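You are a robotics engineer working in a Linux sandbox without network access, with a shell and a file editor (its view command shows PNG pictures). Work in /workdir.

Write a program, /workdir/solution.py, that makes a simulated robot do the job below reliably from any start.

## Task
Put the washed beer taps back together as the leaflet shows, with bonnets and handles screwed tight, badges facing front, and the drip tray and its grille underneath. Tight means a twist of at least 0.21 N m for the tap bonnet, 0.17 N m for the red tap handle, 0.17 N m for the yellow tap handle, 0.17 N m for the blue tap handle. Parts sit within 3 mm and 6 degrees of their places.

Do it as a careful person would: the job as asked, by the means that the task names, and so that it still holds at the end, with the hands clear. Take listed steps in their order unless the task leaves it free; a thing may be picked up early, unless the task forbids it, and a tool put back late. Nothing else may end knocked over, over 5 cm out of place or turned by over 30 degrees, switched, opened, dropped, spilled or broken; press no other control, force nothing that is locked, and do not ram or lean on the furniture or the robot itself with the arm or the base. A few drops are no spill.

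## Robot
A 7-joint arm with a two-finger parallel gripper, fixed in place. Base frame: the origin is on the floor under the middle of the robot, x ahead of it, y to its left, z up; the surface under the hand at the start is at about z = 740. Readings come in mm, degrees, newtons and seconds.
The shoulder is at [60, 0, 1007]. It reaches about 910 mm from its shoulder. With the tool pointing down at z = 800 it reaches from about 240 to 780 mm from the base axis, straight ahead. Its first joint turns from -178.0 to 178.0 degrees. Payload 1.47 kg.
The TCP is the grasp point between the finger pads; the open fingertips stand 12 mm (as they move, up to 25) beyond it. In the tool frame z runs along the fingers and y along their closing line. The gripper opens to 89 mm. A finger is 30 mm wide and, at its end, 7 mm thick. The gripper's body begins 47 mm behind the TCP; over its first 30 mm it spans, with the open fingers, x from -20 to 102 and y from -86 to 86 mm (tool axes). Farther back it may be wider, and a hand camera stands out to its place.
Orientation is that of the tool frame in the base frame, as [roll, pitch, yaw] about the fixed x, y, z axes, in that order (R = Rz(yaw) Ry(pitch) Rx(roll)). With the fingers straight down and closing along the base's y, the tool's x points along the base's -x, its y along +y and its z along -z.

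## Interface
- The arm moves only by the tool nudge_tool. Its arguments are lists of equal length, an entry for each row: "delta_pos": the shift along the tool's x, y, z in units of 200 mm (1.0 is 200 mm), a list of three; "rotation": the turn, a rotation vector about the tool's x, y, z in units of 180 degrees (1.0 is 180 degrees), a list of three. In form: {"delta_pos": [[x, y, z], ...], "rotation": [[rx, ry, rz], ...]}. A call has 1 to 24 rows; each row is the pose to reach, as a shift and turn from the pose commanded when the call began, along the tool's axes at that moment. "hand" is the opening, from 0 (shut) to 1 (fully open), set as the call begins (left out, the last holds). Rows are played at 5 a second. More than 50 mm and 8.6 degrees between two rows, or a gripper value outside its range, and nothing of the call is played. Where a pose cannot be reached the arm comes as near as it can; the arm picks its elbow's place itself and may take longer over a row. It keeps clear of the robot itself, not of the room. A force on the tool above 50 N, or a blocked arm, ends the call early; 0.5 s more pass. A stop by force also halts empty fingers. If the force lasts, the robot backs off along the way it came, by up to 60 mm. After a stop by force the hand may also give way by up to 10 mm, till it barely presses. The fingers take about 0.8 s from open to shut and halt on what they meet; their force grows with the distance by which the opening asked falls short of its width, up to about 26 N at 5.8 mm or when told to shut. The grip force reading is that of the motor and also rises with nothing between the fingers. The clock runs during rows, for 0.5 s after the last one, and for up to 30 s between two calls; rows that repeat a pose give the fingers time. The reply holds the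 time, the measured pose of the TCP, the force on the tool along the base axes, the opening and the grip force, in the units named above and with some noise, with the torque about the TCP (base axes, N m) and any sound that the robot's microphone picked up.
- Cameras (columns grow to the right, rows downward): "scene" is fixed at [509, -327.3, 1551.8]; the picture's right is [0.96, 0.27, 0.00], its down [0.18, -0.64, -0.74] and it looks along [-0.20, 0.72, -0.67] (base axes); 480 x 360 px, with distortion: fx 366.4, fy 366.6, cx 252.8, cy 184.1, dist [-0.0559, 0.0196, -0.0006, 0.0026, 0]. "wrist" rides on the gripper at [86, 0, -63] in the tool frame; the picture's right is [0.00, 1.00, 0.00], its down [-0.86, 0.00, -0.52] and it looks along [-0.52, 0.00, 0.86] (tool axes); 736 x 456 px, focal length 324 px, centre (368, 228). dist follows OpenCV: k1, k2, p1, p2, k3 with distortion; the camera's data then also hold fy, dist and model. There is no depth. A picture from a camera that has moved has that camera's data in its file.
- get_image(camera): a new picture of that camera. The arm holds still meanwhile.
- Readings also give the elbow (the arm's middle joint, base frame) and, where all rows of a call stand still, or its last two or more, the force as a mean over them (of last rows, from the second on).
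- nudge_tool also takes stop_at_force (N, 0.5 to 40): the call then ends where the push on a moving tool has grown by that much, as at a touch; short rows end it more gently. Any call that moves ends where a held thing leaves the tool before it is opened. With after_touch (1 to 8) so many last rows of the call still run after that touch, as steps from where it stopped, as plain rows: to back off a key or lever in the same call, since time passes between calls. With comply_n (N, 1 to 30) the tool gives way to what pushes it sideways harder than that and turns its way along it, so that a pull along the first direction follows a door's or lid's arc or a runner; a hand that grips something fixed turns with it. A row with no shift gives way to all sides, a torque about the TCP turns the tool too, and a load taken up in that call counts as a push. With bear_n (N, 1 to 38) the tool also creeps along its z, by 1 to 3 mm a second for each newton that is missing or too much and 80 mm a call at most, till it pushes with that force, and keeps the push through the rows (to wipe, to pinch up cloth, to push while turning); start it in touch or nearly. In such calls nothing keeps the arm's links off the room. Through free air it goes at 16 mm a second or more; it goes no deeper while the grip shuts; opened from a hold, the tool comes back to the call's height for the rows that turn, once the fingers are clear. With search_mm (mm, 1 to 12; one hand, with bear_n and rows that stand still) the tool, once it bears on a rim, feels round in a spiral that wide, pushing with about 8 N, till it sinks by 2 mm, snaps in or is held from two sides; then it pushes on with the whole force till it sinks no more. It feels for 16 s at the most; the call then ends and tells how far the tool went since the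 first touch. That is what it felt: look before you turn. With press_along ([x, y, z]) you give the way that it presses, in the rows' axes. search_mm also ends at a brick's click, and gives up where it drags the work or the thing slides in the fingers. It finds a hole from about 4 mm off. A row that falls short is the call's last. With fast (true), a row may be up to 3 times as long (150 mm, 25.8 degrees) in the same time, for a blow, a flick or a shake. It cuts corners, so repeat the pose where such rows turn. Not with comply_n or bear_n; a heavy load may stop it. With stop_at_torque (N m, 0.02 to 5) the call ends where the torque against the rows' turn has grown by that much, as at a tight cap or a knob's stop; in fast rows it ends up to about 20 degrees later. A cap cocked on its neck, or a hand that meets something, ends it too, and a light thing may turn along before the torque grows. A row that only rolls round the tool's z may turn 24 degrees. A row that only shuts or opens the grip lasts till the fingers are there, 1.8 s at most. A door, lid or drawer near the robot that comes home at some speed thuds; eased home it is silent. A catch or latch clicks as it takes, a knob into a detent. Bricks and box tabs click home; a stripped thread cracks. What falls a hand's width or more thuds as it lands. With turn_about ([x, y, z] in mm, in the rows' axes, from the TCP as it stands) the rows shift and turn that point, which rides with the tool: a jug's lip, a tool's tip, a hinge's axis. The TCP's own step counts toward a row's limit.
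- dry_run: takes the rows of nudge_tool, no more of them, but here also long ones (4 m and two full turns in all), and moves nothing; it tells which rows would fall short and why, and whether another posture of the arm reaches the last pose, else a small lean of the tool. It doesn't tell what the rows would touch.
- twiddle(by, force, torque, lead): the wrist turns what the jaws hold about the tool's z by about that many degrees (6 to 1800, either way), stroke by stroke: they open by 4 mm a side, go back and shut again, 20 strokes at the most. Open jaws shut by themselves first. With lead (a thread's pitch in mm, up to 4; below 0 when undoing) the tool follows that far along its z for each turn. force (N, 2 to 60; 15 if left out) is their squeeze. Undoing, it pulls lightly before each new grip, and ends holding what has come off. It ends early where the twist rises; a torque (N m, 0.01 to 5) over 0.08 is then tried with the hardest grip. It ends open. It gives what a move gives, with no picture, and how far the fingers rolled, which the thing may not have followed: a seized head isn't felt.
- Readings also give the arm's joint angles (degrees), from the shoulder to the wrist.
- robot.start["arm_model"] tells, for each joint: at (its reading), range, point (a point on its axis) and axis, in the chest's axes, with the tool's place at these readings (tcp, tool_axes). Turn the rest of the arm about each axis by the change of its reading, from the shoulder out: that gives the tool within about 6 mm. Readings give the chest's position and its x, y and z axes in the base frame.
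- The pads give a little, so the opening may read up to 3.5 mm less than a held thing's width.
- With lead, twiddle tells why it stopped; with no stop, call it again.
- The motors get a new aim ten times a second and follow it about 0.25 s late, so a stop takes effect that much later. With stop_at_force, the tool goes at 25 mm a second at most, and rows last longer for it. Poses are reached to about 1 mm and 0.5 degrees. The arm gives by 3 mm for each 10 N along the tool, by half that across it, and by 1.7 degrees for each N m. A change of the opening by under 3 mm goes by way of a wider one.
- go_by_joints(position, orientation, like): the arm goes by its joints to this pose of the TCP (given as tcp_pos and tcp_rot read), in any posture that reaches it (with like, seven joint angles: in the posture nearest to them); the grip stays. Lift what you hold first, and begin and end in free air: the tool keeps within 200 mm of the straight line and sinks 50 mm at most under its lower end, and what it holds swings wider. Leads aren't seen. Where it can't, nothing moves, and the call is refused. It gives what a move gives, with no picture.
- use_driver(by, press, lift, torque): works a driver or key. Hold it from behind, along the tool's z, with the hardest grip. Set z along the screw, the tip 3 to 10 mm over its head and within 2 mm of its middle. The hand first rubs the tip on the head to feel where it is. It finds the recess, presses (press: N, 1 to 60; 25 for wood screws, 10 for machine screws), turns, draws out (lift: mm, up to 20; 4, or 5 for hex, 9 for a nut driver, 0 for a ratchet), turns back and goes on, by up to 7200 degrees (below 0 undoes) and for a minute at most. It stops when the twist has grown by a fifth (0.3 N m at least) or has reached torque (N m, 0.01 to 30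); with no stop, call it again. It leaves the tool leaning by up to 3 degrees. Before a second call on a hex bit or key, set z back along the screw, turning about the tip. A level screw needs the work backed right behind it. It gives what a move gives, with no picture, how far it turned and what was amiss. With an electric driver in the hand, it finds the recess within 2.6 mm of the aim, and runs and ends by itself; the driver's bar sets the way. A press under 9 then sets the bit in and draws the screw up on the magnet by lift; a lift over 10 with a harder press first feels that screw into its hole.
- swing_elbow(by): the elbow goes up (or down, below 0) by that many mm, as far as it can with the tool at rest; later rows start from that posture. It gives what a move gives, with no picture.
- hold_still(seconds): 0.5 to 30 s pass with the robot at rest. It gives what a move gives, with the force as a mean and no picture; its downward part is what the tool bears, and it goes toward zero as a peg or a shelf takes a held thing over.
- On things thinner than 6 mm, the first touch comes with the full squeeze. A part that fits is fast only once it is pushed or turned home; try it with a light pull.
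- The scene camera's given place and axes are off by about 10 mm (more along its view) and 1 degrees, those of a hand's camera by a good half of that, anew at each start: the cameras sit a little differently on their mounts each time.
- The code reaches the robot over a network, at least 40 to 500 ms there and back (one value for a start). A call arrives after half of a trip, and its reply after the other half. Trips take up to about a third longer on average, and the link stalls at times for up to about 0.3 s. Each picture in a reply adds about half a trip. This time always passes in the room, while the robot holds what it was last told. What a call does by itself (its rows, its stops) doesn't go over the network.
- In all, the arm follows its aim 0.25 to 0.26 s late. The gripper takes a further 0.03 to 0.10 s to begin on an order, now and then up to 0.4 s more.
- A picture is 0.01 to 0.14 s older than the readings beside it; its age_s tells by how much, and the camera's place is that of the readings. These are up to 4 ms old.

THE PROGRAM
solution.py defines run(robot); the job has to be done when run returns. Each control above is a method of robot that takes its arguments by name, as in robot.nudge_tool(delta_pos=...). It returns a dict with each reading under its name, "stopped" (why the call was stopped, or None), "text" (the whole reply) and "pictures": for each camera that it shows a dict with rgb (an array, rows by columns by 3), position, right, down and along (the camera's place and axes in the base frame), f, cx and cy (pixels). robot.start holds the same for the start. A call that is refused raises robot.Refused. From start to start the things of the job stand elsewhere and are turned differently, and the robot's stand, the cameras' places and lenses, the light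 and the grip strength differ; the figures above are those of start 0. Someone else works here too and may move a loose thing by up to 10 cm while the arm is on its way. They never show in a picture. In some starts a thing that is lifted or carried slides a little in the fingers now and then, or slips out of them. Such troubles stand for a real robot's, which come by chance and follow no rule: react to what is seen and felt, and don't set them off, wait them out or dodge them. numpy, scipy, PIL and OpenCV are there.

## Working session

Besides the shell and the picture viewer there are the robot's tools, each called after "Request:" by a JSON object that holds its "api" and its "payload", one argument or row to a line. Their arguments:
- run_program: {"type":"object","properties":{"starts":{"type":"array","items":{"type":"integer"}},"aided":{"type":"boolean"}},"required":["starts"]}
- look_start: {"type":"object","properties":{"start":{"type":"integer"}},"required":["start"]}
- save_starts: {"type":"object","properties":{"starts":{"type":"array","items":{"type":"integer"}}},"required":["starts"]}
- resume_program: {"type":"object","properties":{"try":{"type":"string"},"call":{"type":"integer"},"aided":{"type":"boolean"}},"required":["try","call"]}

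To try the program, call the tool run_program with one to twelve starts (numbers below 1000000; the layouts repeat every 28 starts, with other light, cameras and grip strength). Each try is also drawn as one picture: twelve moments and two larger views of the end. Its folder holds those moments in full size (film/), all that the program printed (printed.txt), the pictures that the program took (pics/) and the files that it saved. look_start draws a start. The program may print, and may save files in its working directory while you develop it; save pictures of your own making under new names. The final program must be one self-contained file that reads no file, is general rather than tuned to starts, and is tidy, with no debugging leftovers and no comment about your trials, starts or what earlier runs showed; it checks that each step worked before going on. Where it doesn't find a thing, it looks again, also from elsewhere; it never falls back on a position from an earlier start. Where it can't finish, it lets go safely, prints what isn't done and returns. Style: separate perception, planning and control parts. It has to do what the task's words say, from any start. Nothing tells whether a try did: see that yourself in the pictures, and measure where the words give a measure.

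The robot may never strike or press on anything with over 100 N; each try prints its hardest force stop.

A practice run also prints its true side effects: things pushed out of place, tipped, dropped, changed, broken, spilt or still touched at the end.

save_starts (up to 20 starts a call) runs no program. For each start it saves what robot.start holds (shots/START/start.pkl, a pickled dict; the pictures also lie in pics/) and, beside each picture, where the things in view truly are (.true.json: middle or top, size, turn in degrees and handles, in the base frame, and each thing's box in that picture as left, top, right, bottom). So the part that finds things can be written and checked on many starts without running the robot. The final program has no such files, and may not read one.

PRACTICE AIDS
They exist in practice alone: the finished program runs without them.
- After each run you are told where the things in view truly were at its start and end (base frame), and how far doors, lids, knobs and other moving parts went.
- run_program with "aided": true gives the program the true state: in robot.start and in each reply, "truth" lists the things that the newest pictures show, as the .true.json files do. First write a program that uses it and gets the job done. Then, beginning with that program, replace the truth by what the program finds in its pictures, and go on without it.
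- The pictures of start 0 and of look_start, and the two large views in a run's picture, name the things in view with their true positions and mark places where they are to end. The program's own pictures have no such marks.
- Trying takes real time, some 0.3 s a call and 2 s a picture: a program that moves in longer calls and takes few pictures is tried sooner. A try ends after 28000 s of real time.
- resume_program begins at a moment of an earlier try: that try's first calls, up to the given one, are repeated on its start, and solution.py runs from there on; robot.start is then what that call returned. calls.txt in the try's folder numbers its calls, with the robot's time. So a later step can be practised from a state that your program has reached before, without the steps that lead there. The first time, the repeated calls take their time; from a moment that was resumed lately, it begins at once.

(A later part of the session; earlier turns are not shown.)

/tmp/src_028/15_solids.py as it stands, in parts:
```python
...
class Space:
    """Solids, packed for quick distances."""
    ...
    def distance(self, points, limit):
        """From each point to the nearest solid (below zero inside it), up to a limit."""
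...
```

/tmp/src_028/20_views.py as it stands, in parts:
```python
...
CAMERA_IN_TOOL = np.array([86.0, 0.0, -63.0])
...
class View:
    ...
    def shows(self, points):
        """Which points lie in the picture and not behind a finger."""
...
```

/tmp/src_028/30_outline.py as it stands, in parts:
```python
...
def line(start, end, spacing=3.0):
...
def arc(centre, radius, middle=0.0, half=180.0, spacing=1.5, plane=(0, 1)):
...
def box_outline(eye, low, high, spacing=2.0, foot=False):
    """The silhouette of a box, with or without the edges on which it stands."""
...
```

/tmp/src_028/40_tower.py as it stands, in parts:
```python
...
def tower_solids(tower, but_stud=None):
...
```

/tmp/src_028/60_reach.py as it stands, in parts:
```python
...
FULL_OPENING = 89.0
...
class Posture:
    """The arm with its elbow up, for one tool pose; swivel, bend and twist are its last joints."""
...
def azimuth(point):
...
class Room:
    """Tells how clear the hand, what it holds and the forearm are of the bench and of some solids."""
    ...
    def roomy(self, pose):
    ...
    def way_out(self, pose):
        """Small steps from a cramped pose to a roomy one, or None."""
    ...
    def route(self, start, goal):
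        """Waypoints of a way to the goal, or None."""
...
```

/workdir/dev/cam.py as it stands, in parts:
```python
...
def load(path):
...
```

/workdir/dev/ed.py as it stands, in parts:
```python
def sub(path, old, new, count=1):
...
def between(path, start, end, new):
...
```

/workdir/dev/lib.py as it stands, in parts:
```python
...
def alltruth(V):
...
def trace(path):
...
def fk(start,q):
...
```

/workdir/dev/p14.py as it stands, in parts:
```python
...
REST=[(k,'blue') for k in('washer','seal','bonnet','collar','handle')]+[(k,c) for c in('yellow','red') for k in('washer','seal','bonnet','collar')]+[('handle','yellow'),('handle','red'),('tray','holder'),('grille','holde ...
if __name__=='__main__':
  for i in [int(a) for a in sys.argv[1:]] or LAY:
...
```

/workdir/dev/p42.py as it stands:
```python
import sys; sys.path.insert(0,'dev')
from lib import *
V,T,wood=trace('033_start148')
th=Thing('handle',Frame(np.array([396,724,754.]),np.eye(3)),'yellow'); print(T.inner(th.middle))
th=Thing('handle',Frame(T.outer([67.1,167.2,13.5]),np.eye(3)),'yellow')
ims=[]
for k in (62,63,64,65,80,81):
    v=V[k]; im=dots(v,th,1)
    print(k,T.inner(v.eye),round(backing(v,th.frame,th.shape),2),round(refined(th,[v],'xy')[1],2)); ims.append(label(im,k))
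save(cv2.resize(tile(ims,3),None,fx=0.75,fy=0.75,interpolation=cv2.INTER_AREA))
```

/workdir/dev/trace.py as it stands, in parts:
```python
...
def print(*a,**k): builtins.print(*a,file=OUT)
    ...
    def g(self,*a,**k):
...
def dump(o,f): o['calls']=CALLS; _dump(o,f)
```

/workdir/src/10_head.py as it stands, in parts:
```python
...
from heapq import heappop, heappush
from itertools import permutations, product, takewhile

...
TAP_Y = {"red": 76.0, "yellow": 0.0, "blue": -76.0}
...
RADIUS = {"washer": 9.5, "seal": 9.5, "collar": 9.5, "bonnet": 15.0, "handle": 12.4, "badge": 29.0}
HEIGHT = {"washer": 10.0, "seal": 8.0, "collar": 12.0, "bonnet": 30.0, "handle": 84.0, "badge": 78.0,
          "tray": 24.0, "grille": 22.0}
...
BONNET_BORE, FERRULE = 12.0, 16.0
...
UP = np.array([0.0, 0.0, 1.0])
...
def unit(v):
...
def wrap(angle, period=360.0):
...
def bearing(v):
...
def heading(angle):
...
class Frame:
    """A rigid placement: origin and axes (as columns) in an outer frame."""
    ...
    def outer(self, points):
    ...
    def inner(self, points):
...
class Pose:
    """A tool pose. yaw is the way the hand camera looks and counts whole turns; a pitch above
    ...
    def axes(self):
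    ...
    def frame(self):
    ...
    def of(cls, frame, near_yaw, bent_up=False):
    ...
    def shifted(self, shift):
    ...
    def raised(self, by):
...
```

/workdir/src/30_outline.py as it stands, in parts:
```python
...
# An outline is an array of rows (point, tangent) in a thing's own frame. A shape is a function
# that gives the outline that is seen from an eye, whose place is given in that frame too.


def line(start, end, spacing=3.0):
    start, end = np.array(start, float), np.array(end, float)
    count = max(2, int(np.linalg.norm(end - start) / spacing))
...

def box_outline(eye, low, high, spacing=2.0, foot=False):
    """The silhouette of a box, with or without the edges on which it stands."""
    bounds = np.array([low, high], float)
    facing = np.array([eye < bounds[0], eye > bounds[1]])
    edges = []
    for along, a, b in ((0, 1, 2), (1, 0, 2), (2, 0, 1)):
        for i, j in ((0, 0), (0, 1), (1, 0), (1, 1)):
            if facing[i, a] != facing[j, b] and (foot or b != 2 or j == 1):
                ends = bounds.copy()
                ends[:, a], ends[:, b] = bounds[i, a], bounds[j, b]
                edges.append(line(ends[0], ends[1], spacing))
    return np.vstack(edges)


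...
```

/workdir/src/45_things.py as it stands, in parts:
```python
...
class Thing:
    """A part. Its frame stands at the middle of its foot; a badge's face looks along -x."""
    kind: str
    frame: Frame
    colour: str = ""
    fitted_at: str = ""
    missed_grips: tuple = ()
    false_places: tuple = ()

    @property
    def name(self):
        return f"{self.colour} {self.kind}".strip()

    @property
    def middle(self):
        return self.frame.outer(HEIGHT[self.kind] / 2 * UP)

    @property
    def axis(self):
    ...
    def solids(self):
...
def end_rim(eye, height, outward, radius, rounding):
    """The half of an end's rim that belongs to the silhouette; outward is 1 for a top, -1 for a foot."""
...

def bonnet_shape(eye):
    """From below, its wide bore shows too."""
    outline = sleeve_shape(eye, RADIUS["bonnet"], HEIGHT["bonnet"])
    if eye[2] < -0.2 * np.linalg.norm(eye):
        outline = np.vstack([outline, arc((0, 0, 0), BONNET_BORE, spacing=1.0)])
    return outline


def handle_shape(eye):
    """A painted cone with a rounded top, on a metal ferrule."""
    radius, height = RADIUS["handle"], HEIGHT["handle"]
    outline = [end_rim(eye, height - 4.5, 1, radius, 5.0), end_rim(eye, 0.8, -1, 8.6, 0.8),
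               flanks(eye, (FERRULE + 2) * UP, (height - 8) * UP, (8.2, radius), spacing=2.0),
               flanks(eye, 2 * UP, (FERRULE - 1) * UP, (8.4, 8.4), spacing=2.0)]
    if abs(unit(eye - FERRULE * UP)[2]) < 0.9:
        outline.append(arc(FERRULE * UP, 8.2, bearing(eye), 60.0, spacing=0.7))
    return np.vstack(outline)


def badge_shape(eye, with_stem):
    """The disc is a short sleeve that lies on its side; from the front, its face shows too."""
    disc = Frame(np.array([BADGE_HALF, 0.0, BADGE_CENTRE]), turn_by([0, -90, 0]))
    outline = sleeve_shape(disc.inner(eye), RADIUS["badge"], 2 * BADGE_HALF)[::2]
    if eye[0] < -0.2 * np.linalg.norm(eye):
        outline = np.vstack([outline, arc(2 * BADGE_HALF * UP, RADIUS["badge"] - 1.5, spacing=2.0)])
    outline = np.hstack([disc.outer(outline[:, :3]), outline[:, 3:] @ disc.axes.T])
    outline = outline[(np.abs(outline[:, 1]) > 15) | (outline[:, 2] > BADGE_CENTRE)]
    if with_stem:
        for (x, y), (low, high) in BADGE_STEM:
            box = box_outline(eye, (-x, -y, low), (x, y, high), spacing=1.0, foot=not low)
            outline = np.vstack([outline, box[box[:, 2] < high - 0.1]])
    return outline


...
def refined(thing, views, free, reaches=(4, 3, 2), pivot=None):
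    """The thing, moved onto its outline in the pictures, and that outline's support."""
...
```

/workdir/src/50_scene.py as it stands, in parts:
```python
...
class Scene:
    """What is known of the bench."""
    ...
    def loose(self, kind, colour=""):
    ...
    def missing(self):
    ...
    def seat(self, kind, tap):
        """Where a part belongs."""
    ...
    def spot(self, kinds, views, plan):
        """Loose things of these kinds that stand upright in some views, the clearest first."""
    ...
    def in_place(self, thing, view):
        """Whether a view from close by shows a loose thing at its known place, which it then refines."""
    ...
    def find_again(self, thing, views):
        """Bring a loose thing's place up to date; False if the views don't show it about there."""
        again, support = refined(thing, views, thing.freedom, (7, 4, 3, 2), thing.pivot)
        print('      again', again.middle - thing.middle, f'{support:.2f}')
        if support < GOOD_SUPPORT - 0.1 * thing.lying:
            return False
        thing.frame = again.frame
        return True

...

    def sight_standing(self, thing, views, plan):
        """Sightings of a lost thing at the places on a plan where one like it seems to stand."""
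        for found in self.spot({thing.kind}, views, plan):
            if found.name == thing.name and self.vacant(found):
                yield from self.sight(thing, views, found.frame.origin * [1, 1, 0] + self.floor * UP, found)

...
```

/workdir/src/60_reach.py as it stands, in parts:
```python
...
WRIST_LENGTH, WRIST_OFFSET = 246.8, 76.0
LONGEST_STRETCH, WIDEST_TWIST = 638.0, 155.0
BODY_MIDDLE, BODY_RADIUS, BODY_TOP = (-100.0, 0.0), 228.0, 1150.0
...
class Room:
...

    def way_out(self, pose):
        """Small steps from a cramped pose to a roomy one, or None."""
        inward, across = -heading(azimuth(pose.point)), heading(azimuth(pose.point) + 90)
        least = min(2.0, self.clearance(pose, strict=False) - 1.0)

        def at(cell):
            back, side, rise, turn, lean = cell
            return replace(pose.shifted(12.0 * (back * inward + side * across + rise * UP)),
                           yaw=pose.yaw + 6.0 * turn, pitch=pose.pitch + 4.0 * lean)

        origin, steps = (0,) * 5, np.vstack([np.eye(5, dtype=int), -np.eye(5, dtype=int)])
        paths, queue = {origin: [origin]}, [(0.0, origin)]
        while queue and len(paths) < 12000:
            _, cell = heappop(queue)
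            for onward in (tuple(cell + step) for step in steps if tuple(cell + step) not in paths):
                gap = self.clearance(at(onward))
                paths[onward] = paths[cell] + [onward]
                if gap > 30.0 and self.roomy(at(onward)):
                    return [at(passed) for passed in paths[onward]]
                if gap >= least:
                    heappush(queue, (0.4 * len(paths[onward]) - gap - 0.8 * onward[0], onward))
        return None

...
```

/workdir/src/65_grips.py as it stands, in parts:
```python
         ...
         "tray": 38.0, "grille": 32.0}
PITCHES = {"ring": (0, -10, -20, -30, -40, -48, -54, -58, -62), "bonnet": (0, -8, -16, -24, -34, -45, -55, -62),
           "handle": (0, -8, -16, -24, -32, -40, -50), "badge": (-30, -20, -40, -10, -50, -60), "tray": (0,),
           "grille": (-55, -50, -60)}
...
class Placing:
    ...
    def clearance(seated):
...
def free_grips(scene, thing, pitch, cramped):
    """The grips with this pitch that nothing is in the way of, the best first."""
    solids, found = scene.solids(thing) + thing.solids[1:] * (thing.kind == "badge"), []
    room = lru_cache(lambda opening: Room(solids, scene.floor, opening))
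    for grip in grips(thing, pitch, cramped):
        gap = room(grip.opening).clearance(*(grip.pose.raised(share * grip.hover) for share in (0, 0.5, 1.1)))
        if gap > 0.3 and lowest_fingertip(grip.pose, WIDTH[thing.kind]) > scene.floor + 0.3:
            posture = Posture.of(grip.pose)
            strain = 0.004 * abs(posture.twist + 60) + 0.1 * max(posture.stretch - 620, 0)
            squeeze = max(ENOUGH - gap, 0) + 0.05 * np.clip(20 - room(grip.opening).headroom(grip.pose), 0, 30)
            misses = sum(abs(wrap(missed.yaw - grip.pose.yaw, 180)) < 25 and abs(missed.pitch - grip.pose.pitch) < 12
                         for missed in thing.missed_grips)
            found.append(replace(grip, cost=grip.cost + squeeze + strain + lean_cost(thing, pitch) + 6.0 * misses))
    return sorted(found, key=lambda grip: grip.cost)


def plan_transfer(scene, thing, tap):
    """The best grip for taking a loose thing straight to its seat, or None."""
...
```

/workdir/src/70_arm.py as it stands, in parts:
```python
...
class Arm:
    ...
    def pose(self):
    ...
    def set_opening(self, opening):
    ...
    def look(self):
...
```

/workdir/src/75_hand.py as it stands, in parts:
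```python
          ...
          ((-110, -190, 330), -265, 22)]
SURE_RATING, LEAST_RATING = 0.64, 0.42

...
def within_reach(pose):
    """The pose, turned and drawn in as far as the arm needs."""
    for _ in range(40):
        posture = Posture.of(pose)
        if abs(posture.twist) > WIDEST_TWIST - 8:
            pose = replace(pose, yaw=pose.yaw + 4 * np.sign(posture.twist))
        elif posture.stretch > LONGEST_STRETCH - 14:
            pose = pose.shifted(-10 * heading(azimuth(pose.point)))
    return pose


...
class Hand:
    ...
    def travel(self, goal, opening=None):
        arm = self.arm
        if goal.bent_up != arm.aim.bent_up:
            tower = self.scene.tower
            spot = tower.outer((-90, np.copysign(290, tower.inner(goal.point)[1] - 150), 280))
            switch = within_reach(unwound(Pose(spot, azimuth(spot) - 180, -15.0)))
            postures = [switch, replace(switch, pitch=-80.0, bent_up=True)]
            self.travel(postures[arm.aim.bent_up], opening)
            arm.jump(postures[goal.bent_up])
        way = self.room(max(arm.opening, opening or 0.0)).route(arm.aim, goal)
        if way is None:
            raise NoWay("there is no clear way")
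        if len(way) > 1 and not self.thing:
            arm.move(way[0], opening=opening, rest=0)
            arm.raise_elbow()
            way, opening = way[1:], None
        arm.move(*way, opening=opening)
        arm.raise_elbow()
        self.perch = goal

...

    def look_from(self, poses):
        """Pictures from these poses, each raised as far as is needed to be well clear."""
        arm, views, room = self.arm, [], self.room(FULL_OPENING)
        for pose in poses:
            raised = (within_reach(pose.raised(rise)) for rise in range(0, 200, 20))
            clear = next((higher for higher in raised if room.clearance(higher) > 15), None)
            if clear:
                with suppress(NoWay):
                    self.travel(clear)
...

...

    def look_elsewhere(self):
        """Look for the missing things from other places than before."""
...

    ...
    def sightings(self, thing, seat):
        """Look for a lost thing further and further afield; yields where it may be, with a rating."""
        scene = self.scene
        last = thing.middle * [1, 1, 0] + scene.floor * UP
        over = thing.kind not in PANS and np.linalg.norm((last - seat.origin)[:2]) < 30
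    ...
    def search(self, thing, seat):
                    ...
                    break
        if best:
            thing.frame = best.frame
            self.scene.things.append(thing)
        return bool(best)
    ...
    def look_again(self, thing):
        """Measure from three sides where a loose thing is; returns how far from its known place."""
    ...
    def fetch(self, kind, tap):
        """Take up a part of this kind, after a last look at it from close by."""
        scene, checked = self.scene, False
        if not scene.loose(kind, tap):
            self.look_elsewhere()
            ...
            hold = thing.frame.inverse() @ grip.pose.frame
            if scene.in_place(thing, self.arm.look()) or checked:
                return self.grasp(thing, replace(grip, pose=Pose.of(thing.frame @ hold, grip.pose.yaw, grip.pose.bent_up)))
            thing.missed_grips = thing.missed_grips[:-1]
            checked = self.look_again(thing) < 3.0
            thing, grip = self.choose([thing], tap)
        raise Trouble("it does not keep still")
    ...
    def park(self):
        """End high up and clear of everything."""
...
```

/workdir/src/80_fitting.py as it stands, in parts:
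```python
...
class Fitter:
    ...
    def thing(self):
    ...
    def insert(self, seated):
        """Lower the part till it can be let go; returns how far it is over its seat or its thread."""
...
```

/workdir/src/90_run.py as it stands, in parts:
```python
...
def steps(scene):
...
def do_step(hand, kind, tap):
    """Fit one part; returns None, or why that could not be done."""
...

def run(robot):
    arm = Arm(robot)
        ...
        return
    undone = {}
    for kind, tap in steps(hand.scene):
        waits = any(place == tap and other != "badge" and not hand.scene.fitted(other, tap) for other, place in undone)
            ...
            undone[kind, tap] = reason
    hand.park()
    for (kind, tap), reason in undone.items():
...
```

View /workdir/v/a.png

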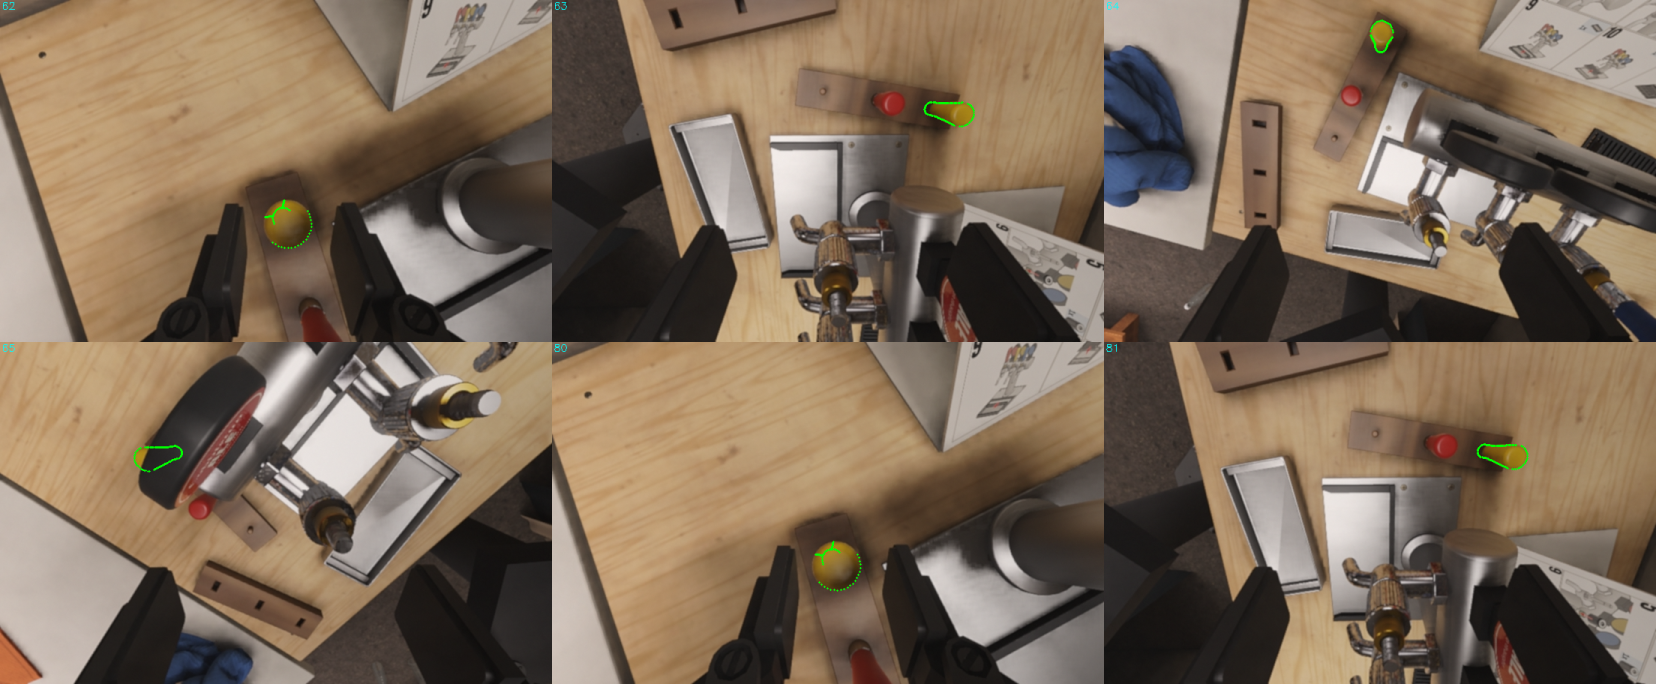

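```bash
cd /workdir; grep -n "rounded_rim\|flanks(\|end_rim(\|open_views" src/*.py | cut -c1-170; grep -n "class View" -A62 src/20_views.py | grep -n "def \|eye" ; grep -n "class Mount" -A14 src/20_views.py; cat > dev/p43.py <<'EOF'
import sys; sys.path.insert(0,'dev')
from lib import *
import os
f='dev/cache/s142.pkl'
if not os.path.exists(f):
    V,T,wood=trace('033_start142'); S=Scene(T,[],V[1:11]); S.first_views=[]; pickle.dump(S,open(f,'wb'))
S=pickle.load(open(f,'rb')); T=S.tower
th=max(S.loose('seal'),key=lambda t:T.inner(t.middle)[0]); print(T.origin,T.yaw,T.inner(th.middle),T.inner(S.leaflet.frame.origin))
def fit(k,tap):
    t=[t for t in S.loose(k,tap) if t is not th][0]; t.frame=S.seat(k,tap); t.fitted_at=tap
def rep(name):
    t0=time.time(); G=plan_transfer(S,th,'red'); g=G.pose
    R=Room(S.solids(),S.floor,G.opening); at=Pose(T.outer((-71,76,301)),T.yaw-120)
    t1=time.time(); r=R.route(at,g.raised(G.hover)); P=Posture.of(g.raised(G.hover))
    print(name,'grip',T.inner(g.point),round(g.yaw-T.yaw),g.pitch,G.opening,G.hover,round(G.cost,1),'clear',R.clearance(g.raised(G.hover)),'posture',np.round([P.stretch,P.swivel,P.bend,P.twist]),'route',r and len(r),f'{t1-t0:.1f} {time.time()-t1:.1f}s',flush=True)
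if __name__=='__main__':
    rep('bare')
    for c in TAP_Y: fit('badge',c)
    rep('badges')
    for k in('washer','seal','bonnet','collar','handle'): fit(k,'blue')
    for k in('washer','seal','bonnet','collar'): fit(k,'yellow')
    fit('washer','red'); rep('late')
EOF
python3 dev/p43.py
```

```text
src/30_outline.py:23:def flanks(eye, foot, top, radii, spacing=1.5):
src/30_outline.py:32:def rounded_rim(eye, centre, radius, rounding, far=True):
src/40_tower.py:27:        edges.append(flanks(eye, (STUD_X, y, NECK_TOP + 5), (STUD_X, y, STUD_TOP - 2), [STUD_RADIUS] * 2))
src/45_things.py:86:def end_rim(eye, height, outward, radius, rounding):
src/45_things.py:88:    return rounded_rim(eye, height * UP, radius, rounding, far=outward * (eye[2] - height) > 0)
src/45_things.py:93:    return np.vstack([end_rim(eye, low, -1, radius, 0.8), end_rim(eye, high, 1, radius, 0.8),
src/45_things.py:94:                      flanks(eye, low * UP, high * UP, (radius, radius), spacing=1.0)])
src/45_things.py:108:    outline = [end_rim(eye, height - 4.5, 1, radius, 5.0), end_rim(eye, 0.8, -1, 8.6, 0.8),
src/45_things.py:109:               flanks(eye, (FERRULE + 2) * UP, (height - 8) * UP, (8.2, radius), spacing=2.0),
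src/45_things.py:110:               flanks(eye, 2 * UP, (FERRULE - 1) * UP, (8.4, 8.4), spacing=2.0)]
src/50_scene.py:144:    def open_views(self, views, spot):
src/50_scene.py:163:        views = self.open_views(self.first_views, found.middle)
src/50_scene.py:170:        views = self.open_views(views, spot)
4:32-    def __init__(self, picture, tool, opening, mount):
15:43-    def refresh(self):
17:45-        self.eye = self.camera.origin
20:48-    def project(self, points):
24:52-    def rays(self, pixels, camera=None):
29:57-    def on_level(self, pixels, z):
31:59-        return self.eye + rays * (z - self.eye[2]) / np.minimum(rays[..., 2:], -1e-3)
33:61-    def sample(self, image, pixels):
39:67-    def shows(self, points):
43:71-    def _clear_of_fingers(self):
56:84-def calibrate(mount, views):
13:class Mount:
14-    """How the hand camera really sits, as a correction of the place that its pictures state."""
15-
16-    def __init__(self):
17-        self.error = np.zeros(6)
18-        self.offsets = []
19-
20-    def note(self, stated, tool):
21-        self.offsets.append(stated.origin - tool.outer(CAMERA_IN_TOOL))
22-
23-    def correct(self, stated, error=None):
24-        error = self.error if error is None else error
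25-        origin = stated.outer(error[:3]) - np.median(self.offsets, axis=0)
26-        return Frame(origin, stated.axes @ turn_by(error[3:]))
27-
[431.65 523.1  740.06] 45.029618312348035 [-262.44 -185.43    4.  ] [ 262.7  -126.92  103.31]
bare grip [-262.44 -185.43   26.52] -105 0 31.0 24.0 0.1 clear 19.094432830810547 posture [304.   0.  30. -87.] route 3 0.3 0.1s
badges grip [-262.44 -185.43   26.52] -105 0 31.0 24.0 0.1 clear 19.094432830810547 posture [304.   0.  30. -87.] route 3 0.3 0.1sTraceback (most recent call last):
  File "/workdir/dev/p43.py", line 21, in <module>
    for k in('washer','seal','bonnet','collar'): fit(k,'yellow')
                                                 ~~~^^^^^^^^^^^^
  File "/workdir/dev/p43.py", line 10, in fit
    t=[t for t in S.loose(k,tap) if t is not th][0]; t.frame=S.seat(k,tap); t.fitted_at=tap
      ~~~~~~~~~~~~~~~~~~~~~~~~~~~~~~~~~~~~~~~~~~^^^
IndexError: list index out of range
```

```bash
cd /workdir; head -3 runs/033_start142/log.txt; grep -n "holds" runs/033_start142/log.txt | grep -n "" | cut -c1-140 | head -14; grep -h "missing" runs/03[23]*/log.txt | sed 's/.*missing//'; python3 - <<'EOF'
import sys; sys.path.insert(0,'dev')
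from lib import *
S=pickle.load(open('dev/cache/s142.pkl','rb')); T=S.tower
print(S.missing()); print([(t.name,T.inner(t.middle).round()) for t in S.things if t.kind=='seal'])
V,T,wood=trace('033_start142')
print([ (k,T.inner(v.eye).round()) for k,v in enumerate(V[:14])])
print([(t['name'],T.inner(t['centre'])) for t in alltruth(V[:12]) if 'seal' in t['name']])
EOF
```

```text
tower [431.6 523.1 740.1] 45.03 mount [ 4.1  0.6 -0.3 -0.2 -0.1 -0. ] missing []
badge red cpu 42
      hover [0.4 1.1 0. ] [0. 0. 0.] 0.81
1:5:   [13] 85s holds [-177.9  290.1   45. ] axis [0. 0. 1.] yaw -184 pitch -30 q [ 83  22  10 112 -49  36  88] F [0.0, 0.0, 0.0] Tz 0.0 w 5
2:11:   [15] 109s holds [-257.7  295.1   45. ] axis [0. 0. 1.] yaw -183 pitch -30 q [ 81  15  19 122 -52  39  97] F [0.7, -0.3, -0.3] Tz -0.
3:17:   [17] 135s holds [-98.1 285.1  45. ] axis [0. 0. 1.] yaw -184 pitch -10 q [ 81  37   3  83 -10  53  48] F [0.9, -0.2, 0.3] Tz -0.02 w
4:23:   [19] 159s holds [-192.8 -301.     5. ] axis [0. 0. 1.] yaw -145 pitch 0 q [ 36  18 -15 126   8  37 -64] F [0.2, 0.0, 0.2] Tz 0.0 w 1
5:29:   [21] 186s holds [-271.7 -147.1    4. ] axis [0. 0. 1.] yaw -105 pitch 0 q [ 44   0  -6 151   0  29 -81] F [-0.2, -0.9, -0.7] Tz 0.01
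6:35:   [23] 210s holds [ -86.6 -256.4   15. ] axis [0. 0. 1.] yaw -135 pitch 0 q [ 37  29  -8 104   5  47 -64] F [0.1, -0.5, -0.1] Tz 0.0 w
7:52:   [27] 300s holds [-141.  -238.5    6. ] axis [0. 0. 1.] yaw -135 pitch 0 q [ 38  22  -9 119   5  39 -64] F [-0.3, 0.7, -0.5] Tz 0.02 
8:59:   [29] 327s holds [-136.   195.6   56. ] axis [0. 0. 1.] yaw -85 pitch -0 q [ 65  26  13  97  -7  57 -60] F [-0.4, 0.8, -0.6] Tz 0.01 
9:75:   [33] 401s holds [-227.7 -123.9    5. ] axis [0. 0. 1.] yaw -125 pitch 0 q [ 50   7  -7 142   2  31 -59] F [-0.4, 0.6, 0.0] Tz 0.01 w
10:81:   [35] 429s holds [-262.4 -185.5    4. ] axis [0. 0. 1.] yaw -135 pitch 0 q [ 41   2  -8 148   0  30 -57] F [0.1, 0.2, 0.3] Tz 0.04 w
11:88:   [37] 459s holds [ -50.  -197.5   15. ] axis [0. 0. 1.] yaw -155 pitch -0 q [ 41  33  -6  98   5  50 -37] F [-0.6, 0.8, 0.1] Tz 0.01
12:109:   [43] 550s holds [-233.7 -253.1    6. ] axis [0. 0. 1.] yaw -145 pitch -0 q [ 43  10 -17 138   5  32 -59] F [0.8, 0.2, -0.3] Tz 0.0
13:115:   [45] 575s holds [-318.3  -44.4    5. ] axis [0. 0. 1.] yaw -165 pitch -0 q [ 55  -7   1 159   0  28  -4] F [0.5, -0.4, 0.0] Tz -0.
14:151:   [57] 699s holds [ 13.5 204.8  56. ] axis [0. 0. 1.] yaw -115 pitch -8 q [ 61  53  15  55  -8  67 -38] F [-0.3, -0.7, -0.8] Tz 0.03
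 []
 []
 []
 []
 ['collar']
 []
 []
 []
 []
 []
 []
 []
 []
 []
 []
 []
 []
 []
['seal']
[('seal', array([-272., -147.,    4.])), ('seal', array([-262., -185.,    4.]))]
[(0, array([-358., -171.,  494.])), (1, array([-381.,   20.,  494.])), (2, array([-307.,   86.,  356.])), (3, array([-357.,  263.,  376.])), (4, array([-378.,  300.,  353.])), (5, array([-286., -122.,  393.])), (6, array([-183., -208.,  408.])), (7, array([ -18., -295.,  407.])), (8, array([ 29.,  -5., 471.])), (9, array([-94., 223., 408.])), (10, array([-257.,   43.,  393.])), (11, array([-107., -295.,  356.])), (12, array([-144.,  283.,  221.])), (13, array([ 35.,  72., 406.]))]
[('seal ring', array([-262.25, -184.74,    3.94])), ('seal ring', array([-272.13, -146.55,    3.94])), ('seal ring', array([81.53, 59.74,  3.94]))]
```

```bash
cd /workdir; rm dev/cache/s142.pkl; sed -i 's/V\[1:11\]/V[2:12]/' dev/p43.py; python3 dev/p43.py
```

```text
[431.65 523.1  740.06] 45.029618312348035 [81.61 59.27  4.  ] [ 262.69 -126.94  103.31]
bare grip [77.17 66.98 29.37] -240 -48 26.0 14.0 12.8 clear 3.1517906188964844 posture [633. -53.  69. 110.] route None 2.0 3.8s
badges grip [77.17 66.98 29.37] -240 -48 26.0 14.0 12.8 clear 3.1517906188964844 posture [633. -53.  69. 110.] route None 2.0 3.5s
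late grip [77.17 66.98 29.37] -240 -48 26.0 14.0 12.8 clear 3.1517906188964844 posture [633. -53.  69. 110.] route None 1.9 3.7s
```

```bash
cd /workdir; cat > dev/p44.py <<'EOF'
exec(open('dev/p43.py').read().split("if __name__")[0])
for c in TAP_Y: fit('badge',c)
for k in('washer','seal','bonnet','collar','handle'): fit(k,'blue')
print([(t.name,T.inner(t.middle).round()) for t in S.things if t.kind=='handle'])
for cr in (False,True):
  for p in PITCHES['ring']:
    G=free_grips(S,th,p,cr)
    if G: print(cr,p,[(round(g.pose.yaw-T.yaw),g.opening,round(g.cost,1),round(Posture.of(g.pose).stretch)) for g in G])
G=plan_transfer(S,th,'red'); g=G.pose.raised(G.hover); R=Room(S.solids(),S.floor,G.opening)
t0=time.time()
for i in range(200): R.clearance(g)
print((time.time()-t0)/200)
for d in range(0,200,15):
    q=g.shifted(-d*g.axes[:,2]); print(d,round(R.clearance(q,strict=False),1),round(Posture.of(q).stretch,1),end=' | ')
EOF
python3 dev/p44.py
```

```text
[431.65 523.1  740.06] 45.029618312348035 [81.61 59.27  4.  ] [ 262.69 -126.94  103.31]
[('blue handle', array([-72., -76., 285.])), ('yellow handle', array([ 13., 204.,  56.])), ('red handle', array([-74., 192.,  56.]))]
True -48 [(-240, 26.0, np.float64(12.8), 634)]
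0.001223701238632202
0 3.2 632.6 | 15 2.2 631.5 | 30 -3.8 630.8 | 45 -6.8 630.4 | 60 -1.3 630.3 | 75 8.5 630.5 | 90 11.3 631.1 | 105 14.7 632.0 | 120 20.8 633.2 | 135 24.9 634.7 | 150 27.9 636.6 | 165 29.9 638.8 | 180 37.4 641.3 | 195 40.0 644.0 | 
```

```bash
cd /workdir; python3 - <<'EOF'
import sys; sys.path.insert(0,'dev')
from lib import *
M=pickle.load(open('shots/0/start.pkl','rb'))['arm_model']; print(M['range'])
for q4 in (0,5,10,13,15,20,25,30,35,40):
    P=fk(0,[0,0,0,q4,0,60,0]); print(q4,np.linalg.norm(P[5]-P[1]).round(1),end=' | ')
print()
out=[]
for f in sorted(glob.glob('runs/03[23]_*/trace.pkl')):
    for name,t,before,want,wa,o,a,st,n,k,qq,F in pickle.load(open(f,'rb'))['calls']:
        if qq[3]<36: out.append((qq[3],round(Posture.of(Pose.of(Frame(o,a),0)).stretch),np.linalg.norm(o-want).round(1),f[5:17],bool(st)))
print(sorted(out)[:25])
EOF
```

```text
[[-175.0, 175.0], [-116.0, 118.0], [-175.0, 175.0], [-3.0, 181.0], [-175.0, 175.0], [-95.0, 178.0], [-175.0, 175.0]]
0 635.9 | 5 640.9 | 10 644.7 | 13 646.4 | 15 647.3 | 20 648.6 | 25 648.7 | 30 647.6 | 35 645.2 | 40 641.6 | 
[]
```

```bash
cd /workdir; python3 - <<'EOF'
import sys; sys.path.insert(0,'dev')
from lib import *
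out=[]
for f in sorted(glob.glob('runs/03[23]_*/trace.pkl')):
    e=[]
    for name,t,before,want,wa,o,a,st,n,k,qq,F in pickle.load(open(f,'rb'))['calls']:
        if qq[3]<75:
            P=fk(0,qq); e.append((qq[3],Posture.of(Pose.of(Frame(o,a),0,qq[5]<0)).stretch,np.linalg.norm(P[5]-P[1]),np.linalg.norm(o-want),qq[2]))
    e=np.array(e); i=e[:,0].argmin(); d=e[:,2]-e[:,1]
    print(f[5:17],len(e),'true-model',d.min().round(1),np.median(d).round(1),d.max().round(1),'tightest',e[i])
EOF
```

```text
032_start1/t 107 true-model -2.7 0.6 3.9 tightest [ 49.   632.4  632.18   2.9  -31.5 ]
032_start112 20 true-model -1.4 0.2 1.4 tightest [ 47.7  633.54 633.79   0.75 -33.1 ]
032_start121 131 true-model -0.3 0.1 9.7 tightest [ 48.3  633.17 633.05   1.71   3.3 ]
032_start124 13 true-model -3.0 0.2 1.5 tightest [ 45.9  634.36 635.9    0.92 126.8 ]
032_start135 335 true-model -2.6 0.1 9.8 tightest [ 43.8  639.33 638.13   1.98 -27.7 ]
032_start138 176 true-model -1.4 0.1 1.3 tightest [ 46.4  634.88 635.32   1.13  25.5 ]
032_start21/ 107 true-model -1.8 0.8 4.2 tightest [  47.2   632.16  634.4     5.95 -150.7 ]
032_start4/t 2 true-model -0.4 -0.1 0.2 tightest [ 53.7  626.07 625.69   0.57   8.5 ]
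033_start142 50 true-model -0.6 -0.0 0.4 tightest [ 53.1  626.4  626.58   0.32   7.1 ]
033_start143 123 true-model -0.5 0.1 2.1 tightest [ 44.9  636.55 636.98   1.4    2.6 ]
033_start145 86 true-model -0.5 0.2 1.2 tightest [ 45.1  637.05 636.76   1.42  16.4 ]
033_start146 124 true-model -1.3 0.2 3.3 tightest [ 48.   633.61 633.42   0.88   4.4 ]
033_start147 168 true-model -0.5 0.1 4.0 tightest [ 44.4  637.51 637.51   1.07  -9.4 ]
033_start148 346 true-model -3.7 0.0 2.8 tightest [ 46.1  633.96 635.66   1.86 -34.6 ]
033_start150 15 true-model -0.1 2.1 4.0 tightest [ 46.6  634.57 635.09   1.49  31.1 ]
033_start151 160 true-model -0.3 0.2 5.0 tightest [ 45.9  635.57 635.88   1.31  -6.8 ]
033_start153 41 true-model -0.3 0.1 0.7 tightest [ 59.7  615.53 615.89   0.97  -4.3 ]
033_start154 17 true-model -0.3 0.1 1.1 tightest [ 59.7  614.98 615.89   1.59  -8.6 ]
```

```bash
cd /workdir; cat > dev/p44.py <<'EOF'
exec(open('dev/p43.py').read().split("if __name__")[0])
import lib
for c in TAP_Y: fit('badge',c)
for k in('washer','seal','bonnet','collar','handle'): fit(k,'blue')
rg=lib.ring_grips
for LS,bent in ((638,False),(642,False),(642,True)):
  lib.LONGEST_STRETCH=LS
  lib.ring_grips=lambda *a:[replace(g,pose=replace(g.pose,bent_up=bent)) for g in rg(*a)]
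  print(LS,bent)
  for cr in (False,True):
    for p in (0,-5,-10,-20,-30,-35,-40,-44,-48,-51,-54,-58,-62,-66,10,20,30,40,50,60):
      G=free_grips(S,th,p,cr)
      if G: print('  ',cr,p,[(round(g.pose.yaw-T.yaw),int(g.opening),round(float(g.cost),1),round(Posture.of(g.pose).stretch)) for g in G[:6]])
  if not bent: rep('x')
EOF
python3 dev/p44.py
```

```text
[431.65 523.1  740.06] 45.029618312348035 [81.61 59.27  4.  ] [ 262.69 -126.94  103.31]
638 False
   True -48 [(-240, 26, 12.8, 634)]
   True -51 [(-235, 26, 13.3, 620), (-235, 28, 17.8, 620), (-240, 28, 18.3, 634)]
x grip [77.17 66.98 29.37] -240 -48 26.0 14.0 12.8 clear 3.1517906188964844 posture [633. -53.  69. 110.] route None 1.9 3.6s
642 False
   True -48 [(-240, 26, 12.8, 634)]
   True -51 [(-235, 26, 13.3, 620), (-235, 28, 17.8, 620), (-240, 28, 18.3, 634)]
x grip [77.17 66.98 29.37] -240 -48 26.0 14.0 12.8 clear 3.1517906188964844 posture [633. -53.  69. 110.] route 32 2.2 3.0s
642 True
```

```bash
cd /workdir; cat > /tmp/e3.py <<'EOF'
exec(open('dev/ed.py').read())
between('30_outline.py','def flanks(','def box_outline(','''def facing_angle(away, radius):
    """Half of the angle of an upright cylinder's side that faces an eye, so far away from its axis."""
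    return np.degrees(np.arccos(np.clip(radius / max(np.hypot(*away[:2]), 1e-6), -1.0, 1.0)))


def flanks(eye, foot, top, radii, spacing=1.5):
    """The two sides of an upright cylinder or cone; none if it is seen from an end."""
    foot, top = np.array(foot, float), np.array(top, float)
    away = eye - foot
    spread = facing_angle(away, radii[0] + (radii[1] - radii[0]) * away[2] / (top - foot)[2])
    ways = [heading(bearing(away) + side * spread) for side in (-1, 1) if 5 < spread < 175]
    return np.vstack([NO_OUTLINE] + [line(foot + radii[0] * way, top + radii[1] * way, spacing) for way in ways])


def rounded_rim(eye, centre, radius, rounding, spread, far):
    """The far or near part of a level, rounded edge, as it stands against the background."""
    half = (180 - spread if far else spread) - 4.0
    if half < 5:
        return NO_OUTLINE
    rim = arc(centre, radius - rounding, bearing(eye - centre) + 180 * far, half, spacing=1.0)
    normals = unit(np.cross(eye - rim[:, :3], rim[:, 3:]))
    outward = np.sign(np.sum(normals * (rim[:, :3] - centre), axis=1, keepdims=True))
    return np.hstack([rim[:, :3] + rounding * outward * normals, rim[:, 3:]])


''')
sub('30_outline.py','''given in that frame too.

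''','''given in that frame too.

NO_OUTLINE = np.empty((0, 6))

''')
between('45_things.py','def end_rim(','def bonnet_shape(','''def end_rim(eye, height, outward, radius, rounding, spread):
    """The part of an end's rim that belongs to the silhouette; outward is 1 for a top, -1 for a foot."""
    return rounded_rim(eye, height * UP, radius, rounding, spread, far=outward * (eye[2] - height) > 0)


def sleeve_shape(eye, radius, height):
    low, high, spread = 0.8, height - 0.8, facing_angle(eye, radius)
    return np.vstack([end_rim(eye, low, -1, radius, 0.8, spread), end_rim(eye, high, 1, radius, 0.8, spread),
                      flanks(eye, low * UP, high * UP, (radius, radius), spacing=1.0)])


''')
between('45_things.py','def handle_shape(','def badge_shape(','''def handle_shape(eye):
    """A painted cone with a rounded top, on a metal ferrule, which the cone hides from above."""
    radius, height, low = RADIUS["handle"], HEIGHT["handle"], FERRULE + 2
    spread = facing_angle(eye, 8.2 + (radius - 8.2) * (eye[2] - low) / (height - 8 - low))
    outline = [end_rim(eye, height - 4.5, 1, radius, 5.0, spread), end_rim(eye, 0.8, -1, 8.6, 0.8, min(spread, 90.0)),
               flanks(eye, low * UP, (height - 8) * UP, (8.2, radius), spacing=2.0)]
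    if spread > 30:
        outline.append(flanks(eye, 2 * UP, (FERRULE - 1) * UP, (8.4, 8.4), spacing=2.0))
    if abs(unit(eye - FERRULE * UP)[2]) < 0.9:
        outline.append(arc(FERRULE * UP, 8.2, bearing(eye), 60.0, spacing=0.7))
    return np.vstack(outline)


''')
sub('45_things.py','''    false_places: tuple = ()
''','''    false_places: tuple = ()
    confirmed: bool = False
''')
between('50_scene.py','    def open_views(','    def sight_standing(','''    def in_sight(self, eye, spot):
        """Whether neither the tower, with its parts, nor the leaflet hides a spot from an eye."""
        parts = [solid for thing in self.things if thing.fitted_at in TAP_Y for solid in thing.solids]
        space = Space(tower_solids(self.tower) + parts + [self.leaflet])
        return space.distance(np.linspace(spot + 10 * UP, eye, 80)[3:], 10.0).min() > 0

    def open_views(self, views, spot):
        """The nearest few of the views that show a spot."""
        views = [view for view in views if view.shows(spot[None])[0] and self.in_sight(view.eye, spot)]
        return sorted(views, key=lambda view: np.linalg.norm(view.eye - spot))[:6]

''')
sub('50_scene.py','''        again, support = refined(thing, views, thing.freedom, (7''','''        views = self.open_views(views, thing.middle) or views
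        again, support = refined(thing, views, thing.freedom, (7''')
between('75_hand.py','    def look_from(','    def look_elsewhere(','''    def lookouts(self, poses):
        """These poses, each drawn in and raised as far as is needed to be in reach and well clear."""
        room = self.room(FULL_OPENING)
        for pose in poses:
            raised = (within_reach(pose.raised(rise)) for rise in range(0, 200, 20))
            yield from islice((higher for higher in raised if room.clearance(higher) > 15), 1)

    def look_from(self, poses):
        arm, views = self.arm, []
        for pose in self.lookouts(poses):
            with suppress(NoWay):
                self.travel(pose)
                if arm.opening < FULL_OPENING - 5:
                    arm.set_opening(FULL_OPENING)
                views.append(arm.look())
        return views

    def look_around(self, point):
        """Pictures of a spot from three sides, from which nothing hides it if that can be."""
        back, above = azimuth(point) - 180, point + 170 * UP
        poses = self.lookouts(Pose(above - 20 * heading(back + turn) - aside * heading(back + 90), back + turn, -12.0)
                              for turn, aside in SIDES)
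        poses = sorted(poses, key=lambda pose: not self.scene.in_sight(pose.frame.outer(CAMERA_IN_TOOL), point))
        return self.look_from(sorted(poses[:3], key=lambda pose: -pose.yaw))

''')
sub('75_hand.py','''SURE_RATING,''','''# Turns of the hand and shifts to the left with which one spot is looked at, the most wanted first.
SIDES = [(70, 0), (0, 0), (-70, 0), (120, 0), (-120, 0), (70, -70), (-70, 70), (0, 110), (0, -110), (90, -140), (-90, 140)]
SURE_RATING,''')
sub('10_head.py','import permutations, product','import islice, permutations, product')
sub('75_hand.py','''        if best:
            thing.frame = best.frame
''','''        if best:
            thing.frame, thing.confirmed = best.frame, np.linalg.norm(best.middle - thing.middle) < 3.0
''')
sub('75_hand.py','''        scene, checked = self.scene, False
''','''        scene = self.scene
''')
sub('75_hand.py','''            if scene.in_place(thing, self.arm.look()) or checked:
                return''','''            if scene.in_place(thing, self.arm.look()) or thing.confirmed:
                thing.confirmed = False
                return''')
sub('75_hand.py','''            checked = self.look_again(thing) < 3.0
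''','''            thing.confirmed = self.look_again(thing) < 3.0
''')
sub('60_reach.py','638.0, 155.0','642.0, 155.0')
sub('75_hand.py','LONGEST_STRETCH - 14','LONGEST_STRETCH - 18')
sub('60_reach.py','''    def way_out(self, pose):
        """Small steps from a cramped pose to a roomy one, or None."""''','''    def way_out(self, pose, stride):
        """Steps of so many mm from a cramped pose to a roomy one, or None."""''')
sub('60_reach.py','''            back, side, rise, turn, lean = cell
            return replace(pose.shifted(12.0 * (back * inward + side * across + rise * UP)),
                           yaw=pose.yaw + 6.0 * turn, pitch=pose.pitch + 4.0 * lean)''','''            back, side, rise, turn, lean = stride * np.array(cell)
            return replace(pose.shifted(back * inward + side * across + rise * UP),
                           yaw=pose.yaw + turn / 2, pitch=pose.pitch + lean / 3)''')
sub('60_reach.py','''(0.4 * len(paths[onward]) - gap - 0.8 * onward[0], onward))''','''(stride * (len(paths[onward]) - 2 * onward[0]) / 30 - gap, onward))''')
sub('60_reach.py','''        if way is None:
            ways_out = [[end] if self.roomy(end) else self.way_out(end) or [end] for end in (start, goal)]''','''        if way is None:
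            ways_out = [[end] if self.roomy(end) else self.way_out(end, 12.0) or self.way_out(end, 7.0) or [end]
                        for end in (start, goal)]''')
sub('65_grips.py','(0, -10, -20, -30, -40, -48, -54, -58, -62), "bonnet"','(0, -10, -20, -30, -40, -44, -48, -51, -54, -58, -62), "bonnet"')
sub('65_grips.py','''            misses = sum(abs(wrap(missed.yaw - grip.pose.yaw, 180)) < 25 and abs(missed.pitch - grip.pose.pitch) < 12
                         for missed in thing.missed_grips)''','''            misses = sum(abs(wrap(missed.yaw - grip.pose.yaw, 180)) < 2 * near and abs(missed.pitch - grip.pose.pitch) < near
                         for missed in thing.missed_grips for near in (1, 12))''')
sub('65_grips.py','6.0 * misses','4.0 * misses')
between('90_run.py','''    undone = {}
''','''    hand.park()''','''    undone = dict.fromkeys(steps(hand.scene))
    for _ in range(2):
        do_steps(hand, undone)
''')
sub('90_run.py','''def run(robot):''','''def do_steps(hand, undone):
    """Do these steps in their order, striking off each that is done and noting the reason if not."""
    blocked = set()
    for kind, tap in list(undone):
        undone[kind, tap] = "a part under it is not in place" if tap in blocked else do_step(hand, kind, tap)
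        if undone[kind, tap] is None:
            del undone[kind, tap]
        elif kind != "badge":
            blocked.add(tap)


def run(robot):''')
EOF
python3 /tmp/e3.py; ./build.sh; python3 dev/p42.py; cat > dev/p44.py <<'EOF'
exec(open('dev/p43.py').read().split("if __name__")[0])
import lib
for c in TAP_Y: fit('badge',c)
for k in('washer','seal','bonnet','collar','handle'): fit(k,'blue')
f0=th.frame; rng=np.random.default_rng(1)
for i in range(8):
    th.frame=Frame(f0.origin+rng.normal(size=3)*[1.5,1.5,0],f0.axes)
    try: rep('x')
    except AttributeError: print('no grip',T.inner(th.middle))
EOF
python3 dev/p44.py
```

```text
2621 solution.py
[ 66.47 166.97  56.18]
62 [ 76.6  169.89 223.2 ] 0.85 0.89
63 [-78.99 195.89 356.26] 0.77 0.71
64 [ 12.73 152.18 397.18] 0.82 0.86
65 [-16.5   57.92 356.28] 0.18 0.16
80 [ 76.28 168.72 221.58] 0.83 0.96
81 [-79.22 196.39 354.67] 0.7 0.68
[431.65 523.1  740.06] 45.029618312348035 [81.61 59.27  4.  ] [ 262.69 -126.94  103.31]
x grip [78.41 67.48 29.37] -240 -48 26.0 14.0 12.3 clear 3.785655975341797 posture [634. -52.  69. 109.] route 36 2.8 3.0s
x grip [76.75 69.32 29.37] -240 -48 26.0 14.0 11.5 clear 4.521152496337891 posture [633. -52.  69. 110.] route 44 2.5 3.1s
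x grip [77.22 68.16 29.37] -240 -48 26.0 14.0 12.1 clear 3.899974822998047 posture [633. -52.  69. 110.] route 38 3.0 3.1s
x grip [77.51 66.7  29.37] -240 -48 26.0 14.0 12.9 clear 3.067890167236328 posture [633. -53.  69. 110.] route 32 2.5 3.0s
x grip [76.21 67.59 29.37] -240 -48 26.0 14.0 12.6 clear 3.291515350341797 posture [632. -53.  69. 110.] route 41 3.0 3.3s
x grip [77.84 66.38 29.37] -240 -48 26.0 14.0 13.1 clear 2.9676132202148438 posture [633. -53.  69. 110.] route 36 3.1 3.2s
x grip [76.07 67.53 29.37] -240 -48 26.0 14.0 12.7 clear 3.2235641479492188 posture [632. -53.  69. 110.] route 37 2.4 2.8s
x grip [78.25 68.64 29.37] -240 -48 26.0 14.0 11.6 clear 4.467060089111328 posture [634. -52.  70. 109.] route 38 2.5 3.4s
```

```bash
cd /workdir; cat > dev/p45.py <<'EOF'
import sys; sys.path.insert(0,'dev')
from lib import *
import lib,builtins
lib.print=lambda *a,**k:None
for name in sys.argv[1:]:
    V,T,wood=trace(name); n=next(i for i,v in enumerate(V) if v.e['tag']); 
    k=next(i for i,v in enumerate(V) if T.inner(v.eye)[2]<430); W=V[k:k+10]
    S=Scene(T,[],W); tr=alltruth(W); e={}
    for t in S.things:
        c=[x for x in tr if t.kind in x['name'] and 'rest' not in x['name']]
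        if c: d=min(np.linalg.norm((x['centre']-t.middle)[:2]) for x in c); e[t.kind]=max(e.get(t.kind,0),d if d<30 else 0)
    builtins.print(name,n,k,S.missing(),{k:round(float(v),1) for k,v in e.items()},flush=True)
EOF
(python3 dev/p45.py 033_start142 033_start143 033_start145 033_start146 033_start147 032_start138 032_start124 > /tmp/a.out 2>&1 &) ; python3 dev/p45.py 033_start148 033_start150 033_start151 033_start153 033_start154 032_start135 032_start21; sleep 5; cat /tmp/a.out;  grep -l "missing \['" runs/03*/log.txt
```

```text
033_start148 12 2 ['bonnet'] {'seal': 1.8, 'collar': 1.3, 'washer': 1.0, 'handle': 0.3, 'grille': 0.3, 'tray': 0.4, 'bonnet': 0.9, 'badge': 1.6}
033_start150 12 2 [] {'collar': 0.7, 'seal': 0.7, 'grille': 0.2, 'washer': 0.5, 'handle': 0.5, 'bonnet': 0.8, 'tray': 0.2, 'badge': 1.0}
033_start151 13 3 [] {'seal': 0.6, 'collar': 0.6, 'washer': 0.8, 'grille': 0.3, 'handle': 0.3, 'bonnet': 0.5, 'tray': 0.5, 'badge': 1.0}
033_start153 11 1 [] {'seal': 1.6, 'collar': 0.7, 'grille': 1.5, 'handle': 0.9, 'washer': 1.1, 'bonnet': 0.7, 'tray': 0.7, 'badge': 0.4}
033_start154 11 1 [] {'seal': 0.7, 'collar': 1.0, 'handle': 0.7, 'washer': 0.8, 'grille': 0.5, 'bonnet': 1.2, 'tray': 0.7, 'badge': 1.2}
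032_start135 21 1 ['collar'] {'seal': 0.8, 'collar': 1.1, 'washer': 1.4, 'grille': 0.5, 'handle': 1.0, 'bonnet': 1.1, 'tray': 1.5, 'badge': 1.8}
032_start21 11 1 [] {'seal': 1.0, 'collar': 0.9, 'bonnet': 0.7, 'grille': 0.7, 'washer': 1.1, 'handle': 0.2, 'tray': 0.7, 'badge': 0.7}
033_start142 12 2 [] {'seal': 0.7, 'collar': 0.7, 'washer': 0.8, 'handle': 0.4, 'grille': 0.3, 'tray': 0.1, 'bonnet': 1.0, 'badge': 1.2}
033_start143 11 1 [] {'seal': 0.7, 'washer': 1.0, 'collar': 0.6, 'grille': 0.2, 'handle': 0.6, 'bonnet': 0.9, 'tray': 0.4, 'badge': 0.9}
033_start145 12 2 [] {'seal': 1.0, 'grille': 1.4, 'bonnet': 0.6, 'washer': 1.0, 'handle': 0.3, 'collar': 1.1, 'badge': 0.7, 'tray': 0.4}
033_start146 11 1 [] {'seal': 0.7, 'collar': 0.5, 'grille': 0.1, 'handle': 0.5, 'washer': 0.9, 'bonnet': 0.1, 'tray': 0.9, 'badge': 1.1}
033_start147 13 3 [] {'seal': 1.0, 'collar': 1.2, 'bonnet': 0.3, 'washer': 1.1, 'grille': 0.9, 'handle': 0.5, 'tray': 1.4, 'badge': 1.3}
032_start138 11 1 [] {'collar': 1.3, 'grille': 1.2, 'washer': 1.2, 'handle': 0.2, 'tray': 0.9, 'seal': 1.3, 'bonnet': 1.1, 'badge': 1.0}
032_start124 12 2 [] {'seal': 1.2, 'collar': 1.3, 'handle': 1.2, 'washer': 1.6, 'grille': 1.5, 'bonnet': 0.9, 'tray': 0.6, 'badge': 1.6}
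runs/032_start135/log.txt
```

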